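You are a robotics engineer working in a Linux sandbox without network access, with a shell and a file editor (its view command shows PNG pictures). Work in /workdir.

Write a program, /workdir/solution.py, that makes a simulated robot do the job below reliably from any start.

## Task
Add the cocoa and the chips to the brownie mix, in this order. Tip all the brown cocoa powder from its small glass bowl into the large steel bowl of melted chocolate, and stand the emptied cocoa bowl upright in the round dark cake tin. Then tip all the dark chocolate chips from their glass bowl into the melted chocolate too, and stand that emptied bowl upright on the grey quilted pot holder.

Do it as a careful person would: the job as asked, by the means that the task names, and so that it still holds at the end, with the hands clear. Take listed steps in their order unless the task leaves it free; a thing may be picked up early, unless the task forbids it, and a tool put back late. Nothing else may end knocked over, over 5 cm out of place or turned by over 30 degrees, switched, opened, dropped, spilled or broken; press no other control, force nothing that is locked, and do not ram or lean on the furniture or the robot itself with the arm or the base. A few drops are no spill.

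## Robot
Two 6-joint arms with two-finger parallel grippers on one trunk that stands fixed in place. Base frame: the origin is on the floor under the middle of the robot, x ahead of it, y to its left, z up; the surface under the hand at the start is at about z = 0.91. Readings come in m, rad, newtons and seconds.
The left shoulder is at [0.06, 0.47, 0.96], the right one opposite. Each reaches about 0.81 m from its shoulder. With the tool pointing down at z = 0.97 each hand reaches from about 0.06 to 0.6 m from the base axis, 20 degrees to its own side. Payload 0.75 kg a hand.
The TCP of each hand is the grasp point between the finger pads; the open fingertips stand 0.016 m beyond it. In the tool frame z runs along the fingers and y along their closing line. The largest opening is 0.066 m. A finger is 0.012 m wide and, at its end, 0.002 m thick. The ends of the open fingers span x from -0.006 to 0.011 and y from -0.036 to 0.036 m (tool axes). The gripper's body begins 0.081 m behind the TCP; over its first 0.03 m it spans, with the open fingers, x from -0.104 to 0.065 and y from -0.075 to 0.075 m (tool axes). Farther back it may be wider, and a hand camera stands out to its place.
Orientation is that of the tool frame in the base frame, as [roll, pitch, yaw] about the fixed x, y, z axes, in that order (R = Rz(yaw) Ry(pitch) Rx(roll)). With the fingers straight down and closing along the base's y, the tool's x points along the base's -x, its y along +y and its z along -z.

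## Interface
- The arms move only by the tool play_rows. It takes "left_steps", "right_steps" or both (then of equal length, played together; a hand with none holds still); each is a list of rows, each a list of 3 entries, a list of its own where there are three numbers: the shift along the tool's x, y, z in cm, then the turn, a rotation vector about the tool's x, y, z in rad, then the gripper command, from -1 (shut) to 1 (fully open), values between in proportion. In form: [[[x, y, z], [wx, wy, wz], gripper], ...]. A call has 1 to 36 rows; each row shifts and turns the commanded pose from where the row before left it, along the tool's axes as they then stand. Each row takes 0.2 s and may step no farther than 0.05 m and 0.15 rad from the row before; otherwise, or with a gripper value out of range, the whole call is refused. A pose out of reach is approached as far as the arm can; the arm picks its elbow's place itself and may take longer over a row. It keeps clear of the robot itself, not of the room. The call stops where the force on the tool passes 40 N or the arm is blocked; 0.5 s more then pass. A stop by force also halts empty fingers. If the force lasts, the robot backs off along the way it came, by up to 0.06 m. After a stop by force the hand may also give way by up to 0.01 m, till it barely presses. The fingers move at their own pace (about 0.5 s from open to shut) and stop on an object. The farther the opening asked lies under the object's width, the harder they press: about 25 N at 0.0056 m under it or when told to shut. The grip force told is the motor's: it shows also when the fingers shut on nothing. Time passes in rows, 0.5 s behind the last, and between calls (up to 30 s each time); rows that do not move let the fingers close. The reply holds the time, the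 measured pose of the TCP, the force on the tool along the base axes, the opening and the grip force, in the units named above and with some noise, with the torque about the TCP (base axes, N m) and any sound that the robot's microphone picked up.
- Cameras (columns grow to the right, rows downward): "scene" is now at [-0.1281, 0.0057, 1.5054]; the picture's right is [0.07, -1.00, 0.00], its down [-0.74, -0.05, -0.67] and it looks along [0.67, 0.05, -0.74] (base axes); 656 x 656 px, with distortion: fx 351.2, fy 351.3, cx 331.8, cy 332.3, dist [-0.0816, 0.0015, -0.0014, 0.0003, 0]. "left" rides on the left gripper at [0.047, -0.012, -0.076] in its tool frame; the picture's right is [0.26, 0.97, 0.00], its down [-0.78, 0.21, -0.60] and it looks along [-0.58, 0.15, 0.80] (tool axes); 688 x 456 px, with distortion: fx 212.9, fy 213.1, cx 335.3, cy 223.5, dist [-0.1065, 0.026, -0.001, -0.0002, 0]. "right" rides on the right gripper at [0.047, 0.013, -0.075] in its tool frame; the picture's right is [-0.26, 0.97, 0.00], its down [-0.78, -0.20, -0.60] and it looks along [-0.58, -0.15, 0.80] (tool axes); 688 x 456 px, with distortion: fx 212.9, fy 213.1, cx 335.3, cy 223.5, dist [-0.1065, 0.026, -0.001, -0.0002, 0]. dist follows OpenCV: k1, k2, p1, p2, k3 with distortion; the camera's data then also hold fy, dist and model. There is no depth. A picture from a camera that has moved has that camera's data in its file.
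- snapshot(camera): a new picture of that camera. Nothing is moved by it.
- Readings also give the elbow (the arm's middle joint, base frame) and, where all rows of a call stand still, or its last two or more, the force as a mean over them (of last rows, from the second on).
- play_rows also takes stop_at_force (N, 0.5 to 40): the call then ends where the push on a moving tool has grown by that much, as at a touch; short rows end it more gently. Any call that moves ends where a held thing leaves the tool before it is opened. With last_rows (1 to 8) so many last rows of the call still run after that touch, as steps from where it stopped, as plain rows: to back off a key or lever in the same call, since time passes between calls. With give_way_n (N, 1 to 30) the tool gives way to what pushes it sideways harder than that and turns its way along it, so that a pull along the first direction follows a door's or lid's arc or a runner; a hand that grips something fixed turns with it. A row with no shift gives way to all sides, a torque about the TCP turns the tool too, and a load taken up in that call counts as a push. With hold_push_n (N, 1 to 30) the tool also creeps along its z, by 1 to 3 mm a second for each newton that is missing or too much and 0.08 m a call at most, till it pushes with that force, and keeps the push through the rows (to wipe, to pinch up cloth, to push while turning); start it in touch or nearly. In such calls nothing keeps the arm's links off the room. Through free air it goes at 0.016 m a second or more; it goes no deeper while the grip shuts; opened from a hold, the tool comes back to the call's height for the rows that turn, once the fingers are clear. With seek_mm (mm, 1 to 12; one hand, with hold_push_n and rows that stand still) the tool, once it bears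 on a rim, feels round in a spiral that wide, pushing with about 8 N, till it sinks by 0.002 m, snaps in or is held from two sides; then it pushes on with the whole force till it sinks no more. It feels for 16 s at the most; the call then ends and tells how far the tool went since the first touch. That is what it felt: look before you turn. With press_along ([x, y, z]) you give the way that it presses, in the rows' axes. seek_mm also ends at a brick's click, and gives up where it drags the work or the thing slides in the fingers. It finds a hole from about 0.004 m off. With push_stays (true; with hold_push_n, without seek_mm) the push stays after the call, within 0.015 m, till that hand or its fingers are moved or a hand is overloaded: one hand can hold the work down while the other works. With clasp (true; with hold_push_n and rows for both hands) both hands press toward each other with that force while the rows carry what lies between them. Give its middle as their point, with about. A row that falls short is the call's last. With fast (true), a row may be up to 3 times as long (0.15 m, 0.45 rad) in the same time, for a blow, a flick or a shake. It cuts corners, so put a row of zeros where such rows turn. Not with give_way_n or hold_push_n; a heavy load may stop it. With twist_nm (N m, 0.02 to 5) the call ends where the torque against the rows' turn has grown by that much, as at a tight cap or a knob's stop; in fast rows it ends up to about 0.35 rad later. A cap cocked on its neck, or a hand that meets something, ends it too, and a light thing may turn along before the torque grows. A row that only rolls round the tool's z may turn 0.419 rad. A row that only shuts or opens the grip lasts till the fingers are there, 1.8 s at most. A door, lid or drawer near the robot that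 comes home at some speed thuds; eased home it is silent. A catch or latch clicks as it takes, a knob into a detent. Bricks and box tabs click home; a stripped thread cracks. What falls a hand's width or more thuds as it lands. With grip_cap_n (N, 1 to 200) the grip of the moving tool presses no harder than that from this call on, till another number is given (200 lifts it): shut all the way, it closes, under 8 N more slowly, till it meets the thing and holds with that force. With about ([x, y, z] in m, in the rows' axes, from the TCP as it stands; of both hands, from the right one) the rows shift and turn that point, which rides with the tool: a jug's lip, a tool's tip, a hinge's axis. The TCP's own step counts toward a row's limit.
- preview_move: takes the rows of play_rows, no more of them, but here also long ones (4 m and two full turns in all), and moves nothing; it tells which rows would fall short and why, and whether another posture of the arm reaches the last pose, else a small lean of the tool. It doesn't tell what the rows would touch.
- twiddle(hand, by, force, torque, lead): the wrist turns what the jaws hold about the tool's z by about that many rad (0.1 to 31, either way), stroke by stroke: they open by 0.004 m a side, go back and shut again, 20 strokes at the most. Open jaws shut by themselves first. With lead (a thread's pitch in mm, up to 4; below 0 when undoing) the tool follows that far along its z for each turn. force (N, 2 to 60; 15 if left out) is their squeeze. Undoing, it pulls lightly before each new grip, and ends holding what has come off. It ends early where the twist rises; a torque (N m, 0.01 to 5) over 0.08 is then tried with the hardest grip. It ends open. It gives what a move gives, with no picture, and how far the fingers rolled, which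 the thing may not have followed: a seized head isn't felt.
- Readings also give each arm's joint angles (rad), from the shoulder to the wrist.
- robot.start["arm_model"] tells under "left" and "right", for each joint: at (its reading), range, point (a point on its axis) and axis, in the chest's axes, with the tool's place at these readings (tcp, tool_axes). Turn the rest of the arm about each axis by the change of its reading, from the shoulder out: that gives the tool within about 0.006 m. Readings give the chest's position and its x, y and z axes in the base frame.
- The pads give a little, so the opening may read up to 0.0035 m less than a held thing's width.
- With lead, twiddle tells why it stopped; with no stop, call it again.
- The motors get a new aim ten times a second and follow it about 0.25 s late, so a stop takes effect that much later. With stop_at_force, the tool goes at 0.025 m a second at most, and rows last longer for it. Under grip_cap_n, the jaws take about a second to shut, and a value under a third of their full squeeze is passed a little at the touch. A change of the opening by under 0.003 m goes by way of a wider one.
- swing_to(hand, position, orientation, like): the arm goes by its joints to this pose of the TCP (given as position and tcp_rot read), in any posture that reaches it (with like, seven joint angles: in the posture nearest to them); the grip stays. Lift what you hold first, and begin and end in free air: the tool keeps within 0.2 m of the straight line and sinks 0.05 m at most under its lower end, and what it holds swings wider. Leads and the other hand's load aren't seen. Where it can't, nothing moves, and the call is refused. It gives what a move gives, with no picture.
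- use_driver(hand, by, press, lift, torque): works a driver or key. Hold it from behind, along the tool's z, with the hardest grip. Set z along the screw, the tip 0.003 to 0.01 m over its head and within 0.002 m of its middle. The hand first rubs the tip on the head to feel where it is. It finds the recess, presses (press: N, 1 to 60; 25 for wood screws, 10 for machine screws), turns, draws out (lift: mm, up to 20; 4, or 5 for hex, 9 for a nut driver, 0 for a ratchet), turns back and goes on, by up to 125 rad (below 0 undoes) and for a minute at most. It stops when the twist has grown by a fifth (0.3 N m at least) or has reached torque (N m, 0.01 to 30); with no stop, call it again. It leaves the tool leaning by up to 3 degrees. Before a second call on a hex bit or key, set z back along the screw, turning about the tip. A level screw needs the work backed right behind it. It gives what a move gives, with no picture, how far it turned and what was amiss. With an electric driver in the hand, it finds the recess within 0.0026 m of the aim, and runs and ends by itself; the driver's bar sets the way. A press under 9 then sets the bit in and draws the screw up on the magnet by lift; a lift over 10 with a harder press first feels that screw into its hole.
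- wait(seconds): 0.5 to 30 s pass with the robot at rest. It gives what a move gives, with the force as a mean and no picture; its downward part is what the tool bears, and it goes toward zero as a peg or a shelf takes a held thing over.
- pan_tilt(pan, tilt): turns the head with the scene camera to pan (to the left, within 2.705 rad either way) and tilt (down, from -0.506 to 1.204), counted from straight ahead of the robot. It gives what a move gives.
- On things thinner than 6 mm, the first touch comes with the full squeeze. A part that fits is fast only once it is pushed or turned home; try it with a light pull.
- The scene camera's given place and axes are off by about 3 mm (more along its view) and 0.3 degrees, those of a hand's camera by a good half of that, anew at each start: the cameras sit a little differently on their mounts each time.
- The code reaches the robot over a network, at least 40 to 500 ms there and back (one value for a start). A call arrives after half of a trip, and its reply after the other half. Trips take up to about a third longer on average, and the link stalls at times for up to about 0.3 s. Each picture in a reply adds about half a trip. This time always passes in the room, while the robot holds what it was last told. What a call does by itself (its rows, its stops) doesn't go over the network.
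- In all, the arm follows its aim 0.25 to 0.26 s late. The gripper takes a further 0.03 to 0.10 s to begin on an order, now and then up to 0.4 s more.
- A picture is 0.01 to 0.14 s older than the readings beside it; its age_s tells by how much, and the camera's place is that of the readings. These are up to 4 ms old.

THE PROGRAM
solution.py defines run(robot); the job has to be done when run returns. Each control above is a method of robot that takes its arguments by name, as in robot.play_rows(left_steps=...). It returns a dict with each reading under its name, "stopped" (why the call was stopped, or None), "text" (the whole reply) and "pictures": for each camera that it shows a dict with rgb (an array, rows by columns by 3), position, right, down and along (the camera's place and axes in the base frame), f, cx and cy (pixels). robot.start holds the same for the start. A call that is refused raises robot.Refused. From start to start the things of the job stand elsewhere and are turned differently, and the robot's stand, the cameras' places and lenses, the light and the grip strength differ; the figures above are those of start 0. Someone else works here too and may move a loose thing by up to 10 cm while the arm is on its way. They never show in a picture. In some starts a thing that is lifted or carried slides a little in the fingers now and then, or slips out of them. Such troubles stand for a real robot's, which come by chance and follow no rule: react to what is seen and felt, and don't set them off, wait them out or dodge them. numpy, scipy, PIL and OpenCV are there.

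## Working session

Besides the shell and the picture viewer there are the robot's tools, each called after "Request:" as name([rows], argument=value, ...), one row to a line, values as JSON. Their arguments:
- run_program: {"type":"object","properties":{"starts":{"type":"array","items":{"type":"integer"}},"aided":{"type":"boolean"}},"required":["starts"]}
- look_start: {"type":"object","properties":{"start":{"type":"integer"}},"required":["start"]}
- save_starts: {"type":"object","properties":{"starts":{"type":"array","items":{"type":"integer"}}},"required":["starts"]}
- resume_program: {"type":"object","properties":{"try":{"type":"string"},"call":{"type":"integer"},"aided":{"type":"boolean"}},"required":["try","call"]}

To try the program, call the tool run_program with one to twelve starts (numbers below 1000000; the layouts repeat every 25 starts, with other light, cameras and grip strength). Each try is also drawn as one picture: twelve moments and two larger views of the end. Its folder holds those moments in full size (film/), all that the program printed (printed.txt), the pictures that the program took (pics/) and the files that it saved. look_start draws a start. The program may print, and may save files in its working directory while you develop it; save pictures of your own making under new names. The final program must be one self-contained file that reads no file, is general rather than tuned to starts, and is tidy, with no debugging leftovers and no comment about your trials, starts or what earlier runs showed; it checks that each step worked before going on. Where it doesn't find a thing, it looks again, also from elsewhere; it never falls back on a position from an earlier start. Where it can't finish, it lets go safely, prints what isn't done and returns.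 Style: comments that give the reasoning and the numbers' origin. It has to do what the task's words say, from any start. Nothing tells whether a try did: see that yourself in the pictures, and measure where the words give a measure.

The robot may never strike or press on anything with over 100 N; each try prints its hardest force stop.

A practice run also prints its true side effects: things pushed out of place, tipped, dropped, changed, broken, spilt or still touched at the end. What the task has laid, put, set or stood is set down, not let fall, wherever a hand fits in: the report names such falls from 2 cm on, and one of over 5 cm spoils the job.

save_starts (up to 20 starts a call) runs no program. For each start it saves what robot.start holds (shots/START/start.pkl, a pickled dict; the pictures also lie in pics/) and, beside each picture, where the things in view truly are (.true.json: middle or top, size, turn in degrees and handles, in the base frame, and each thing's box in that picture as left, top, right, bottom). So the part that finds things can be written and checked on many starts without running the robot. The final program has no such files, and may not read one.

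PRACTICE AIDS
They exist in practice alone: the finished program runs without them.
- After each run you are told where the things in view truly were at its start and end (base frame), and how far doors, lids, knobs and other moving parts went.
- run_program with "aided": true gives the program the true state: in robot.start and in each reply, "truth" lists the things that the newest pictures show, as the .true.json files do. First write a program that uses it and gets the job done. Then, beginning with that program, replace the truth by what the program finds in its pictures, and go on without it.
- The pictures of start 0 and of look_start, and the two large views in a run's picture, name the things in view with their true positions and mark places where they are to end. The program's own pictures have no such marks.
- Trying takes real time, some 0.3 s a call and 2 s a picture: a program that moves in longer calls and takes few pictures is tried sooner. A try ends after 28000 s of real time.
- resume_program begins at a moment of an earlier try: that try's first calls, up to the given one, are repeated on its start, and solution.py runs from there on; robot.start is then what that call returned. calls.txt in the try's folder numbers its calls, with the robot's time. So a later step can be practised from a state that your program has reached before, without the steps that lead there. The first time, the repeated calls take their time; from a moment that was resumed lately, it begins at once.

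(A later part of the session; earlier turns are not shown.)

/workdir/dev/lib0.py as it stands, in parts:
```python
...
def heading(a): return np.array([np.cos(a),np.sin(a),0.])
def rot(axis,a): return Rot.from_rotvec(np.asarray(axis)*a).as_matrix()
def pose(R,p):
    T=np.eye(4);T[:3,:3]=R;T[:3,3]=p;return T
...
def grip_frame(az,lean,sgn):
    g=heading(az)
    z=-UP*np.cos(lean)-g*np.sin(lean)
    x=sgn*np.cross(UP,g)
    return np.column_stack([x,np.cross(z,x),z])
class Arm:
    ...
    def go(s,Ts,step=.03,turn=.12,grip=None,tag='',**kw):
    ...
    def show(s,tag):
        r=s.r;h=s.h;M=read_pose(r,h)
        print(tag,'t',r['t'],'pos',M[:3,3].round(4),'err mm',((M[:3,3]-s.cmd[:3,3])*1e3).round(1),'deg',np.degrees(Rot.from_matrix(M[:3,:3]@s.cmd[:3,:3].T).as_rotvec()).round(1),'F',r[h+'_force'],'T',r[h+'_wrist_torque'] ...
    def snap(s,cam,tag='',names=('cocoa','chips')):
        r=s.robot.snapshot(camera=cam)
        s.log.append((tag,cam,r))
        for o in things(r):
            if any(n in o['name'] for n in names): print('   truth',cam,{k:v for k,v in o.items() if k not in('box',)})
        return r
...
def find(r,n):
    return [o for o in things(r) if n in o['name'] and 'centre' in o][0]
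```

View /workdir/view/m.png

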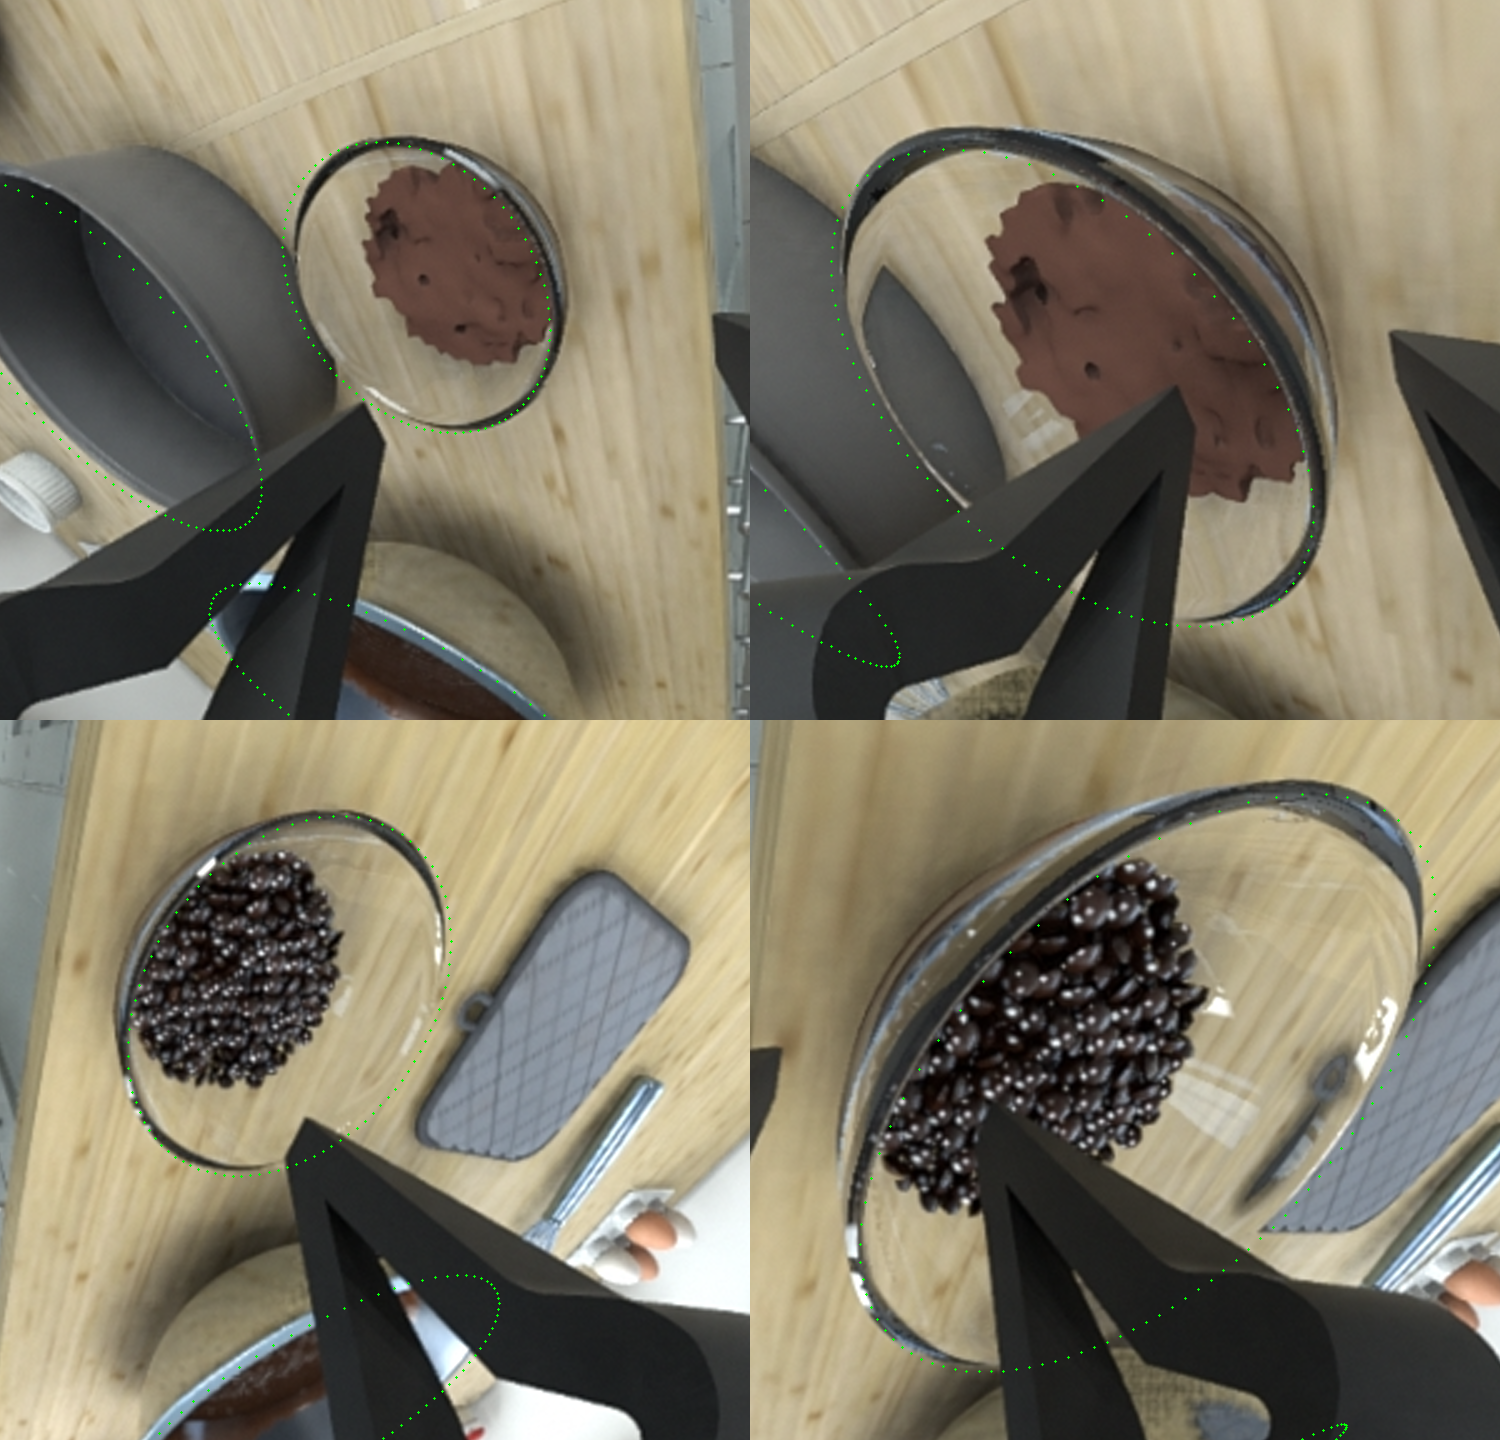

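```bash
cd /workdir; cat > dev/kin.py <<'EOF'
import sys;sys.path.insert(0,'dev')
from lib0 import *
SH=np.array([.06,-.47,.96]);L1,L2,L3=.3059,.3,.1997
X,Y,Z=np.eye(3)
def ik(T):
    w=T[:3,3]-L3*T[:3,2]-SH;d=np.linalg.norm(w)
    q1=np.arctan2(w[1],w[0]);a=np.arctan2(np.hypot(*w[:2]),w[2]);dd=min(d,L1+L2-1e-6)
    u=a-np.arccos((L1*L1+dd*dd-L2*L2)/(2*L1*dd));f=a+np.arccos((L2*L2+dd*dd-L1*L1)/(2*L2*dd))
    M=(rot(Z,q1)@rot(Y,f)).T@T[:3,:3]
    return d,np.array([q1,u-.196,f-u+.196,np.arctan2(M[1,2],M[0,2]),np.arccos(M[2,2]),np.arctan2(M[2,1],-M[2,0])])
def toolinbowl(R,lean=np.radians(23),depth=.008):
    G=grip_frame(0,lean,1);return pose(G,np.array([R-.002,0,0])+G[:,2]*depth)
def bowlpose(lip,psi,beta,th,R):
    M=rot(Z,psi)@rot(Y,th)@rot(Z,-beta)
    return pose(M,lip-M@heading(beta)*R)
BODY=np.array([[x,y,z] for x in np.linspace(-.104,.075,7) for y in np.linspace(-.075,.075,7) for z in(-.075,-.111)]+[[.04*np.cos(a),.04*np.sin(a),z] for a in np.arange(8)*np.pi/4 for z in(-.15,-.2,-.23)])
def steel_clear(P,c):
    r=np.hypot(P[:,0]-c[0],P[:,1]-c[1]);z=P[:,2]
    prof=np.array([[0,.955],[.1,.955],[.135,1.016],[.151,1.016],[.12,.95],[.12,.91],[.9,.91]])
    pts=np.vstack([np.linspace(a,b,30) for a,b in zip(prof,prof[1:])])
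    d=np.hypot(r[:,None]-pts[:,0],z[:,None]-pts[:,1]).min(1)
    top=np.interp(r,[0,.1,.135,.151,.152],[.955,.955,1.016,1.016,.91])
    return np.where(z<top,-d,d).min()
def bowlpts(R,H):
    a=np.arange(24)*np.pi/12
    return np.array([[R*k*np.cos(t),R*k*np.sin(t),-H*h] for t in a for k,h in((1,0),(.85,.45),(.7,.75),(.45,1))])
if __name__=='__main__':
  R,H=.0695,.066
  for c in ([.54,.05],[.44,-.1]):
   c=np.array(c+[0]);b=np.arctan2(*(c-SH)[1::-1]);print('dist',np.hypot(*(c-SH)[:2]))
   for beta,rel in ((90,-110),(90,-135),(110,-110),(110,-130),(125,-110)):
    print('beta',beta,'rel',rel)
    for th in (0,25,50,70,90,110,130):
        psi=b+np.radians(rel)
        lip=c-heading(b)*.035-heading(psi)*.0;lip[2]=np.interp(th,[0,50,90,130],[1.105,1.06,1.05,1.07])
        B=bowlpose(lip,psi,np.radians(beta),np.radians(th),R);T=B@toolinbowl(R)
        d,q=ik(T)
        print('  ',th,round(d,3),np.degrees(q).round(),'body',round(steel_clear(BODY@T[:3,:3].T+T[:3,3],c),3),'minz',(BODY@T[:3,:3].T+T[:3,3])[:,2].min().round(3),'bowl',round(steel_clear(bowlpts(R,H)@B[:3,:3].T+B[:3,3],c),3))
EOF
python3 dev/kin.py
```

```text
dist 0.7076722405181654
beta 90 rel -110
   0 0.658 [ 59.  49.  11. -12.  99. -63.] body 0.129 minz 1.137 bowl 0.044
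   25 0.62 [ 51.  48.  11.  11.  88. -58.] body 0.105 minz 1.11 bowl 0.048
   50 0.575 [ 43.  33.  48.  40.  62. -71.] body 0.073 minz 1.077 bowl 0.059
   70 0.544 [ 37.  29.  63.  70.  57. -89.] body 0.053 minz 1.061 bowl 0.077
   90 0.518 [  34.   30.   74.   98.   62. -106.] body 0.029 minz 1.044 bowl 0.075
   110 0.502 [  32.   33.   79.  119.   72. -114.] body -0.003 minz 1.012 bowl 0.081
   130 0.495 [  33.   38.   82.  138.   84. -116.] body -0.007 minz 0.961 bowl 0.085
beta 90 rel -135
   0 0.715 [ 61.  52.  11. -20. 103. -38.] body 0.127 minz 1.137 bowl 0.053
   25 0.651 [ 57.  50.  11.  -5.  85. -32.] body 0.102 minz 1.11 bowl 0.058
   50 0.575 [ 51.  33.  48.  13.  47. -34.] body 0.071 minz 1.077 bowl 0.069
   70 0.521 [ 47.  23.  73.  57.  24. -69.] body 0.052 minz 1.061 bowl 0.083
   90 0.475 [  44.   21.   88.  125.   31. -129.] body 0.029 minz 1.044 bowl 0.079
   110 0.452 [  43.   24.   95.  150.   53. -144.] body 0.004 minz 1.012 bowl 0.083
   130 0.448 [  44.   31.   96.  164.   75. -146.] body -0.006 minz 0.961 bowl 0.087
beta 110 rel -110
   0 0.688 [ 62.  51.  11. -19. 103. -42.] body 0.136 minz 1.137 bowl 0.044
   25 0.654 [ 55.  48.  11.   4.  94. -36.] body 0.131 minz 1.135 bowl 0.049
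   50 0.608 [ 46.  49.  11.  28.  83. -35.] body 0.107 minz 1.123 bowl 0.059
   70 0.575 [ 39.  33.  48.  55.  63. -53.] body 0.078 minz 1.093 bowl 0.077
   90 0.543 [ 33.  30.  64.  83.  62. -72.] body 0.042 minz 1.057 bowl 0.076
   110 0.521 [ 30.  32.  73. 108.  69. -84.] body 0.018 minz 1.029 bowl 0.082
   130 0.506 [ 29.  36.  78. 128.  80. -90.] body -0.005 minz 0.998 bowl 0.085
beta 110 rel -130
   0 0.743 [ 63.  53.  11. -23. 108. -23.] body 0.133 minz 1.137 bowl 0.051
   25 0.687 [ 58.  50.  11.  -7.  93. -16.] body 0.129 minz 1.135 bowl 0.056
   50 0.614 [ 52.  49.  11.  11.  75. -14.] body 0.107 minz 1.123 bowl 0.067
   70 0.557 [ 46.  27.  57.  39.  41. -33.] body 0.077 minz 1.093 bowl 0.082
   90 0.504 [ 41.  21.  79.  91.  34. -77.] body 0.041 minz 1.057 bowl 0.078
   110 0.468 [  38.   21.   90.  127.   49. -105.] body 0.02 minz 1.029 bowl 0.083
   130 0.45 [  37.   26.   95.  148.   69. -114.] body 0.009 minz 0.998 bowl 0.086
beta 125 rel -110
   0 0.717 [ 64.  52.  11. -23. 107. -27.] body 0.14 minz 1.137 bowl 0.044
   25 0.686 [ 57.  48.  11.   0.  98. -21.] body 0.147 minz 1.155 bowl 0.049
   50 0.641 [ 48.  48.  11.  24.  88. -20.] body 0.121 minz 1.135 bowl 0.059
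   70 0.606 [ 40.  49.  11.  45.  80. -21.] body 0.091 minz 1.107 bowl 0.077
   90 0.572 [ 33.  35.  50.  73.  67. -46.] body 0.056 minz 1.072 bowl 0.076
   110 0.547 [ 29.  34.  62.  99.  71. -60.] body 0.034 minz 1.046 bowl 0.082
   130 0.528 [ 27.  37.  70. 120.  80. -68.] body 0.013 minz 1.013 bowl 0.085
dist 0.5303772242470448
beta 90 rel -110
   0 0.515 [ 61.   9.  75. -14.  78. -53.] body 0.129 minz 1.137 bowl 0.044
   25 0.476 [ 50.   0.  88.  12.  61. -62.] body 0.105 minz 1.11 bowl 0.048
   50 0.426 [ 38.  -5. 102.  49.  52. -86.] body 0.073 minz 1.077 bowl 0.059
   70 0.392 [  29.   -4.  111.   78.   58. -106.] body 0.053 minz 1.061 bowl 0.077
   90 0.36 [  23.   -0.  118.  101.   71. -120.] body 0.029 minz 1.044 bowl 0.075
   110 0.34 [  21.    6.  123.  117.   86. -125.] body -0.003 minz 1.012 bowl 0.081
   130 0.327 [  22.   14.  126.  133.  102. -126.] body -0.007 minz 0.961 bowl 0.085
beta 90 rel -135
   0 0.568 [ 63.  24.  52. -21.  93. -29.] body 0.127 minz 1.137 bowl 0.053
   25 0.505 [ 58.   7.  78.  -8.  62. -25.] body 0.102 minz 1.11 bowl 0.058
   50 0.426 [ 51.  -5. 102.  16.  30. -37.] body 0.071 minz 1.077 bowl 0.069
   70 0.368 [ 44. -10. 116.  82.  20. -96.] body 0.052 minz 1.061 bowl 0.083
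   90 0.314 [  39.  -10.  129.  134.   39. -141.] body 0.029 minz 1.044 bowl 0.079
   110 0.283 [  37.   -4.  136.  151.   65. -149.] body 0.004 minz 1.012 bowl 0.083
   130 0.273 [  39.    6.  138.  163.   92. -149.] body -0.006 minz 0.961 bowl 0.087
beta 110 rel -110
   0 0.544 [ 65.  17.  63. -20.  88. -31.] body 0.136 minz 1.137 bowl 0.044
   25 0.511 [ 56.   6.  76.   2.  71. -34.] body 0.131 minz 1.135 bowl 0.049
   50 0.463 [ 43.  -2.  92.  34.  57. -52.] body 0.107 minz 1.123 bowl 0.059
   70 0.428 [ 32.  -4. 101.  64.  58. -72.] body 0.078 minz 1.093 bowl 0.077
   90 0.392 [ 23.  -2. 111.  89.  68. -88.] body 0.042 minz 1.057 bowl 0.076
   110 0.366 [ 18.   2. 117. 107.  82. -96.] body 0.018 minz 1.029 bowl 0.082
   130 0.345 [  17.   10.  122.  123.   97. -100.] body -0.005 minz 0.998 bowl 0.085
beta 110 rel -130
   0 0.595 [ 65.  35.  33. -24. 106. -17.] body 0.133 minz 1.137 bowl 0.051
   25 0.542 [ 59.  15.  64.  -9.  75. -10.] body 0.129 minz 1.135 bowl 0.056
   50 0.469 [ 51.  -0.  90.  13.  46. -19.] body 0.107 minz 1.123 bowl 0.067
   70 0.411 [ 42.  -8. 106.  51.  32. -49.] body 0.077 minz 1.093 bowl 0.082
   90 0.352 [ 34. -11. 120. 102.  39. -92.] body 0.041 minz 1.057 bowl 0.078
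   110 0.309 [  29.   -9.  130.  128.   59. -111.] body 0.02 minz 1.029 bowl 0.083
   130 0.282 [  28.   -0.  136.  144.   84. -118.] body 0.009 minz 0.998 bowl 0.086
beta 125 rel -110
   0 0.573 [ 67.  26.  49. -23.  99. -17.] body 0.14 minz 1.137 bowl 0.044
   25 0.544 [ 58.  13.  64.  -1.  81. -17.] body 0.147 minz 1.155 bowl 0.049
   50 0.497 [ 45.   3.  81.  27.  66. -30.] body 0.121 minz 1.135 bowl 0.059
   70 0.462 [ 33.  -1.  92.  54.  63. -48.] body 0.091 minz 1.107 bowl 0.077
   90 0.424 [ 23.  -1. 102.  80.  70. -65.] body 0.056 minz 1.072 bowl 0.076
   110 0.396 [ 16.   3. 110. 100.  82. -74.] body 0.034 minz 1.046 bowl 0.082
   130 0.372 [ 14.  10. 116. 116.  96. -80.] body 0.013 minz 1.013 bowl 0.085
```

```bash
cd /workdir; cat > dev/pour0.py <<'EOF'
X,Y,Z=np.eye(3)
def pourpose(c,th,R,sg):
    sh=np.array([.06,-.47*sg,.96]);b=np.arctan2(c[1]-sh[1],c[0]-sh[0])
    K=[0,30,50,70,90,110,130,150]
    f=lambda v:np.interp(th,K,v)
    beta=sg*np.radians(f([95,95,98,112,128,143,155,165]));psi=b+sg*np.radians(f([-95,-100,-105,-112,-120,-122,-122,-122]))
    lip=np.array([c[0],c[1],0])-heading(b)*f([.10,.06,.035,.03,.03,.03,.03,.03])-heading(psi)*.02
    lip[2]=f([1.11,1.075,1.05,1.04,1.04,1.04,1.055,1.1])
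    M=rot(Z,psi)@rot(Y,np.radians(th))@rot(Z,-beta)
    return pose(M,lip-M@heading(beta)*R)
EOF
cat > dev/t2.py <<'EOF'
import sys;sys.path.insert(0,'dev')
from kin import *
exec(open('dev/pour0.py').read())
for R,H in((.0695,.066),(.056,.056)):
  for c in ([.54,.05],[.44,-.1]):
    c=np.array(c+[0]);print('dist',np.hypot(*(c-SH)[:2]))
    for th in (0,30,50,70,90,110,130,150):
        B=pourpose(c,th,R,1);T=B@toolinbowl(R)
        d,q=ik(T)
        print('  ',th,round(d,3),np.degrees(q).round(),'body',round(steel_clear(BODY@T[:3,:3].T+T[:3,3],c),3),'minz',(BODY@T[:3,:3].T+T[:3,3])[:,2].min().round(3),'bowl',round(steel_clear(bowlpts(R,H)@B[:3,:3].T+B[:3,3],c),3))
EOF
python3 dev/t2.py
cat > dev/e2.py <<'EOF'
def run(robot):
    log=[]
    try:
      for h,n,R,H,sg in (('right','cocoa',.056,.056,1),('left','chips',.0695,.066,-1)):
        a=Arm(robot,h,log);home=a.cmd.copy()
        c=np.array(find(robot.start,n)['centre']);c[2]=.91+H
        az=np.pi; lean=np.radians(23)
        Rg=grip_frame(az,lean,sg)
        rim=c+heading(az)*(R+.001)
        G=pose(Rg,rim+Rg[:,2]*.012)
        B=pose(rot(Z,az),c);TB=np.linalg.inv(B)@G
        a.go(pose(Rg,rim-Rg[:,2]*.10),tag='hover')
        a.go(pose(Rg,rim-Rg[:,2]*.05),tag='pre',grip=0.2)
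        a.snap(h,'pre',(n,))
        a.go(G,step=.01,tag='at')
        a.go([G]*3,grip=-1,tag='shut')
        a.snap(h,'shut',(n,))
        L=G.copy();L[2,3]+=.15
        a.go(L,step=.01,tag='lift')
        a.snap(h,'lift',(n,))
        st=find(a.snap('scene','lift',(n,)),'steel')['centre']
        a.go(pourpose(st,0,R,sg)@TB,step=.02,tag='over')
        prev=0
        for th in (30,40,50,60,70,80,90,100,110,120,130):
            a.go([pourpose(st,t,R,sg)@TB for t in np.arange(prev+2,th+1,2)],tag=f'th{th}');prev=th
            a.snap(h,f'th{th}',(n,))
            if th%20==10: a.snap('scene',f'th{th}',())
        a.go([pourpose(st,t,R,sg)@TB for t in np.arange(prev,-1,-5)],tag='back')
        a.snap(h,'back',(n,))
        a.go(L,tag='L')
        a.go(G,step=.008,tag='down')
        a.go([G]*3,grip=-.3,tag='open')
        a.go([pose(Rg,rim-Rg[:,2]*.10),home],tag='up')
        a.snap('scene','end',(n,))
    finally:
        pickle.dump(log,open('log.pkl','wb'))
EOF
sed -i "s/'pics',list(r.get('pictures',{})))/{k:v for k,v in r.items() if not k.startswith(('left','right','chest','head')) and k not in ('t','text','truth','pictures','stopped')})/" dev/lib0.py
cat dev/lib0.py dev/pour0.py dev/e2.py > solution.py
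```

```text
dist 0.7076722405181654
   0 0.588 [ 61.  31.  39.  -9.  88. -68.] body 0.163 minz 1.142 bowl 0.028
   30 0.595 [ 50.  37.  33.  20.  81. -64.] body 0.111 minz 1.108 bowl 0.031
   50 0.588 [ 45.  38.  39.  37.  69. -61.] body 0.077 minz 1.084 bowl 0.039
   70 0.578 [ 42.  35.  46.  52.  59. -48.] body 0.069 minz 1.08 bowl 0.057
   90 0.561 [ 38.  32.  56.  70.  53. -40.] body 0.05 minz 1.066 bowl 0.074
   110 0.546 [ 32.  33.  62.  95.  60. -41.] body 0.034 minz 1.049 bowl 0.074
   130 0.544 [ 28.  39.  63. 114.  73. -40.] body 0.027 minz 1.031 bowl 0.08
   150 0.557 [ 27.  46.  58. 131.  84. -32.] body 0.026 minz 1.001 bowl 0.111
dist 0.5303772242470448
   0 0.456 [ 65.  -8.  93. -12.  74. -58.] body 0.163 minz 1.142 bowl 0.028
   30 0.454 [ 49.  -5.  94.  21.  62. -69.] body 0.111 minz 1.108 bowl 0.031
   50 0.439 [ 41.  -3.  98.  45.  55. -77.] body 0.077 minz 1.084 bowl 0.039
   70 0.427 [ 36.  -3. 102.  63.  52. -68.] body 0.069 minz 1.08 bowl 0.057
   90 0.41 [ 31.  -3. 106.  82.  54. -60.] body 0.05 minz 1.066 bowl 0.074
   110 0.393 [ 22.   1. 110. 100.  69. -58.] body 0.034 minz 1.049 bowl 0.074
   130 0.389 [ 16.   9. 111. 113.  88. -53.] body 0.027 minz 1.031 bowl 0.08
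   150 0.398 [ 15.  17. 109. 126. 105. -44.] body 0.026 minz 1.001 bowl 0.111
dist 0.7076722405181654
   0 0.595 [ 59.  35.  33.  -8.  91. -70.] body 0.157 minz 1.142 bowl 0.038
   30 0.601 [ 49.  41.  26.  20.  83. -65.] body 0.1 minz 1.1 bowl 0.04
   50 0.593 [ 44.  41.  35.  38.  70. -62.] body 0.064 minz 1.073 bowl 0.048
   70 0.58 [ 41.  38.  45.  53.  59. -50.] body 0.056 minz 1.062 bowl 0.063
   90 0.561 [ 38.  34.  55.  72.  52. -43.] body 0.033 minz 1.044 bowl 0.079
   110 0.549 [ 33.  36.  61.  96.  59. -44.] body 0.013 minz 1.027 bowl 0.079
   130 0.549 [ 30.  42.  61. 115.  72. -41.] body 0.005 minz 1.011 bowl 0.086
   150 0.563 [ 29.  49.  55. 132.  82. -34.] body 0.007 minz 0.988 bowl 0.114
dist 0.5303772242470448
   0 0.461 [ 62.  -6.  92. -11.  74. -61.] body 0.157 minz 1.142 bowl 0.038
   30 0.456 [ 46.  -3.  94.  23.  62. -73.] body 0.1 minz 1.1 bowl 0.04
   50 0.441 [ 39.  -0.  98.  47.  55. -80.] body 0.064 minz 1.073 bowl 0.048
   70 0.426 [ 35.  -0. 102.  65.  52. -72.] body 0.056 minz 1.062 bowl 0.063
   90 0.406 [ 30.  -0. 107.  85.  54. -65.] body 0.033 minz 1.044 bowl 0.079
   110 0.391 [ 23.   4. 111. 102.  69. -62.] body 0.013 minz 1.027 bowl 0.079
   130 0.389 [ 18.  12. 111. 114.  88. -57.] body 0.005 minz 1.011 bowl 0.086
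   150 0.401 [ 18.  20. 108. 127. 103. -47.] body 0.007 minz 0.988 bowl 0.114
```

```bash
cd /workdir; sed -i 's/f(\[1.11,1.075,1.05,1.04,1.04,1.04,1.055,1.1\])/f([1.12,1.075,1.05,1.045,1.05,1.065,1.085,1.12])/' dev/pour0.py; cat dev/lib0.py dev/pour0.py dev/e2.py > solution.py
```

```text
(no output)
```

Request:
run_program(starts=[3], aided=true)

```text
start 3: the program ran to its end; ended at 122 s after 90 calls; force stops 0; side effects: none; picture: runs/003_start3/film.png
truly, at the start (base frame, m): small glass bowl of cocoa middle [0.279, -0.292, 0.938], turned -16.0 degrees; large steel mixing bowl middle [0.44, 0.0, 0.963], turned -90.0 degrees; cake tin top [0.53, -0.26, 0.914], turned -90.0 degrees; glass bowl of chocolate chips middle [0.308, 0.292, 0.943], turned -165.0 degrees; pot holder middle [0.53, 0.27, 0.916], turned -90.0 degrees; cake tin middle [0.53, -0.26, 0.947], turned -90.0 degrees; large glass bowl of sugar middle [0.655, 0.52, 0.963], turned -90.0 degrees; kitchen scale tare button middle [0.544, 0.745, 0.929], slid to -0.0 (shut 0.0, open 0.002); top right bench unit drawer middle [0.467, -0.615, 0.779], slid to 0.0 (shut 0.0, open 0.475); top left bench unit drawer middle [0.467, 0.615, 0.779], slid to 0.0 (shut 0.0, open 0.475)
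truly, at the end (base frame, m): small glass bowl of cocoa middle [0.295, -0.288, 0.938], turned -11.0 degrees; large steel mixing bowl middle [0.44, 0.0, 0.963], turned -90.0 degrees; cake tin top [0.53, -0.26, 0.914], turned -90.0 degrees; glass bowl of chocolate chips middle [0.306, 0.301, 0.943], turned -161.0 degrees; pot holder middle [0.53, 0.27, 0.916], turned -90.0 degrees; cake tin middle [0.53, -0.26, 0.947], turned -90.0 degrees; large glass bowl of sugar middle [0.655, 0.52, 0.963], turned -90.0 degrees; kitchen scale tare button middle [0.544, 0.745, 0.929], slid to -0.0 (shut 0.0, open 0.002); top right bench unit drawer middle [0.467, -0.615, 0.779], slid to 0.0 (shut 0.0, open 0.475); top left bench unit drawer middle [0.467, 0.615, 0.779], slid to 0.0 (shut 0.0, open 0.475)
truly, parts that move: kitchen scale tare button slides from 0 (shut) to 2 (open) mm: -0 at the start, -0 to -0 on the way, -0 at the end; top right bench unit drawer slides from 0 (shut) to 475 (open) mm: 0 at the start, 0 to 0 on the way, 0 at the end; top left bench unit drawer slides from 0 (shut) to 475 (open) mm: 0 at the start, 0 to 0 on the way, 0 at the end
0.139, 0.066], 'yaw': 166.0, 'tilt': 90, 'foot_top_z': [1.023, 1.204]}
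th110 t 97.2 pos [0.3878 0.0447 1.1773] err mm [ 0.4 -2.3 -6.2] deg [ 1.6 -0.6  0.2] F [-0.5, -2.0, 3.7] T [0.39, -0.1, 0.3] w 0.0027 26.5 q [0.579, 0.209, 0.0, 1.573, 1.672, 1.096, -0.843] {}
   truth left {'name': 'glass bowl of chocolate chips', 'centre': [0.42, 0.009, 1.137], 'size': [0.139, 0.139, 0.066], 'yaw': 135.0, 'tilt': 100, 'foot_top_z': [1.047, 1.227]}
th120 t 99.4 pos [0.4003 0.0638 1.1846] err mm [ 0.3 -2.2 -5. ] deg [ 1.1 -0.5 -0.1] F [2.1, -3.7, 3.5] T [0.44, -0.04, 0.25] w 0.0027 25.6 q [0.522, 0.253, 0.0, 1.59, 1.833, 1.241, -0.824] {}
   truth left {'name': 'glass bowl of chocolate chips', 'centre': [0.425, 0.022, 1.148], 'size': [0.139, 0.139, 0.066], 'yaw': 103.0, 'tilt': 109, 'foot_top_z': [1.061, 1.234]}
th130 t 101.4 pos [0.4118 0.0821 1.1878] err mm [-0.8 -1.9 -3.2] deg [ 1.  -0.5  0.1] F [0.7, -1.4, 3.0] T [0.46, -0.04, 0.28] w 0.0027 25.8 q [0.483, 0.309, 0.0, 1.602, 1.974, 1.384, -0.785] {}
   truth left {'name': 'glass bowl of chocolate chips', 'centre': [0.428, 0.034, 1.156], 'size': [0.139, 0.139, 0.066], 'yaw': 83.0, 'tilt': 119, 'foot_top_z': [1.075, 1.238]}
back t 108.6 pos [0.2649 0.0526 1.0892] err mm [  1.8  -6.3 -19.8] deg [ 1.9  0.7 -0.1] F [7.7, -20.1, 4.8] T [-0.17, 0.12, -0.1] w 0.0027 26.1 q [1.192, 0.145, 0.0, 1.335, -0.187, 1.342, -1.087] {}
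   truth left {'name': 'glass bowl of chocolate chips', 'centre': [0.319, 0.014, 1.073], 'size': [0.139, 0.139, 0.066], 'yaw': 159.0, 'tilt': 8, 'foot_top_z': [1.031, 1.115]}
L t 111.1 pos [0.2414 0.2848 1.1104] err mm [-0.8 -7.2 -4.6] deg [ 0.7  0.5 -0.7] F [6.1, -9.9, 3.9] T [-0.32, 0.14, -0.15] w 0.0027 25.9 q [1.059, -0.471, 0.0, 1.908, -0.344, 1.517, -0.541] {}
down t 115.6 pos [0.242  0.2925 0.9652] err mm [-0.2  0.5  0.2] deg [ 0.  -0.1  0.2] F [0.5, -0.5, 5.3] T [0.2, 0.39, 0.1] w 0.0027 26.3 q [1.042, -0.442, 0.0, 2.379, -0.407, 1.031, -0.346] {}
open t 117.1 pos [0.2425 0.2924 0.9653] err mm [0.3 0.4 0.3] deg [ 0.  -0.4  0.2] F [0.4, 1.7, 3.3] T [-0.09, 0.09, 0.01] w 0.023 0.1 q [1.045, -0.44, 0.0, 2.381, -0.414, 1.03, -0.339] {}
up t 121.4 pos [0.2989 0.4695 1.1549] err mm [-1.6 -0.6 -2.8] deg [-0.1 -0.1 -0.6] F [-9.3, -0.9, -13.0] T [0.08, -0.27, 0.02] w 0.023 0.2 q [-0.002, -0.344, 0.0, 1.602, 0.003, 1.89, -0.012] {}
   truth scene {'name': 'glass bowl of chocolate chips', 'centre': [0.306, 0.301, 0.943], 'size': [0.139, 0.139, 0.066], 'yaw': -161.0, 'tilt': 0, 'foot_top_z': [0.91, 0.976]}
```

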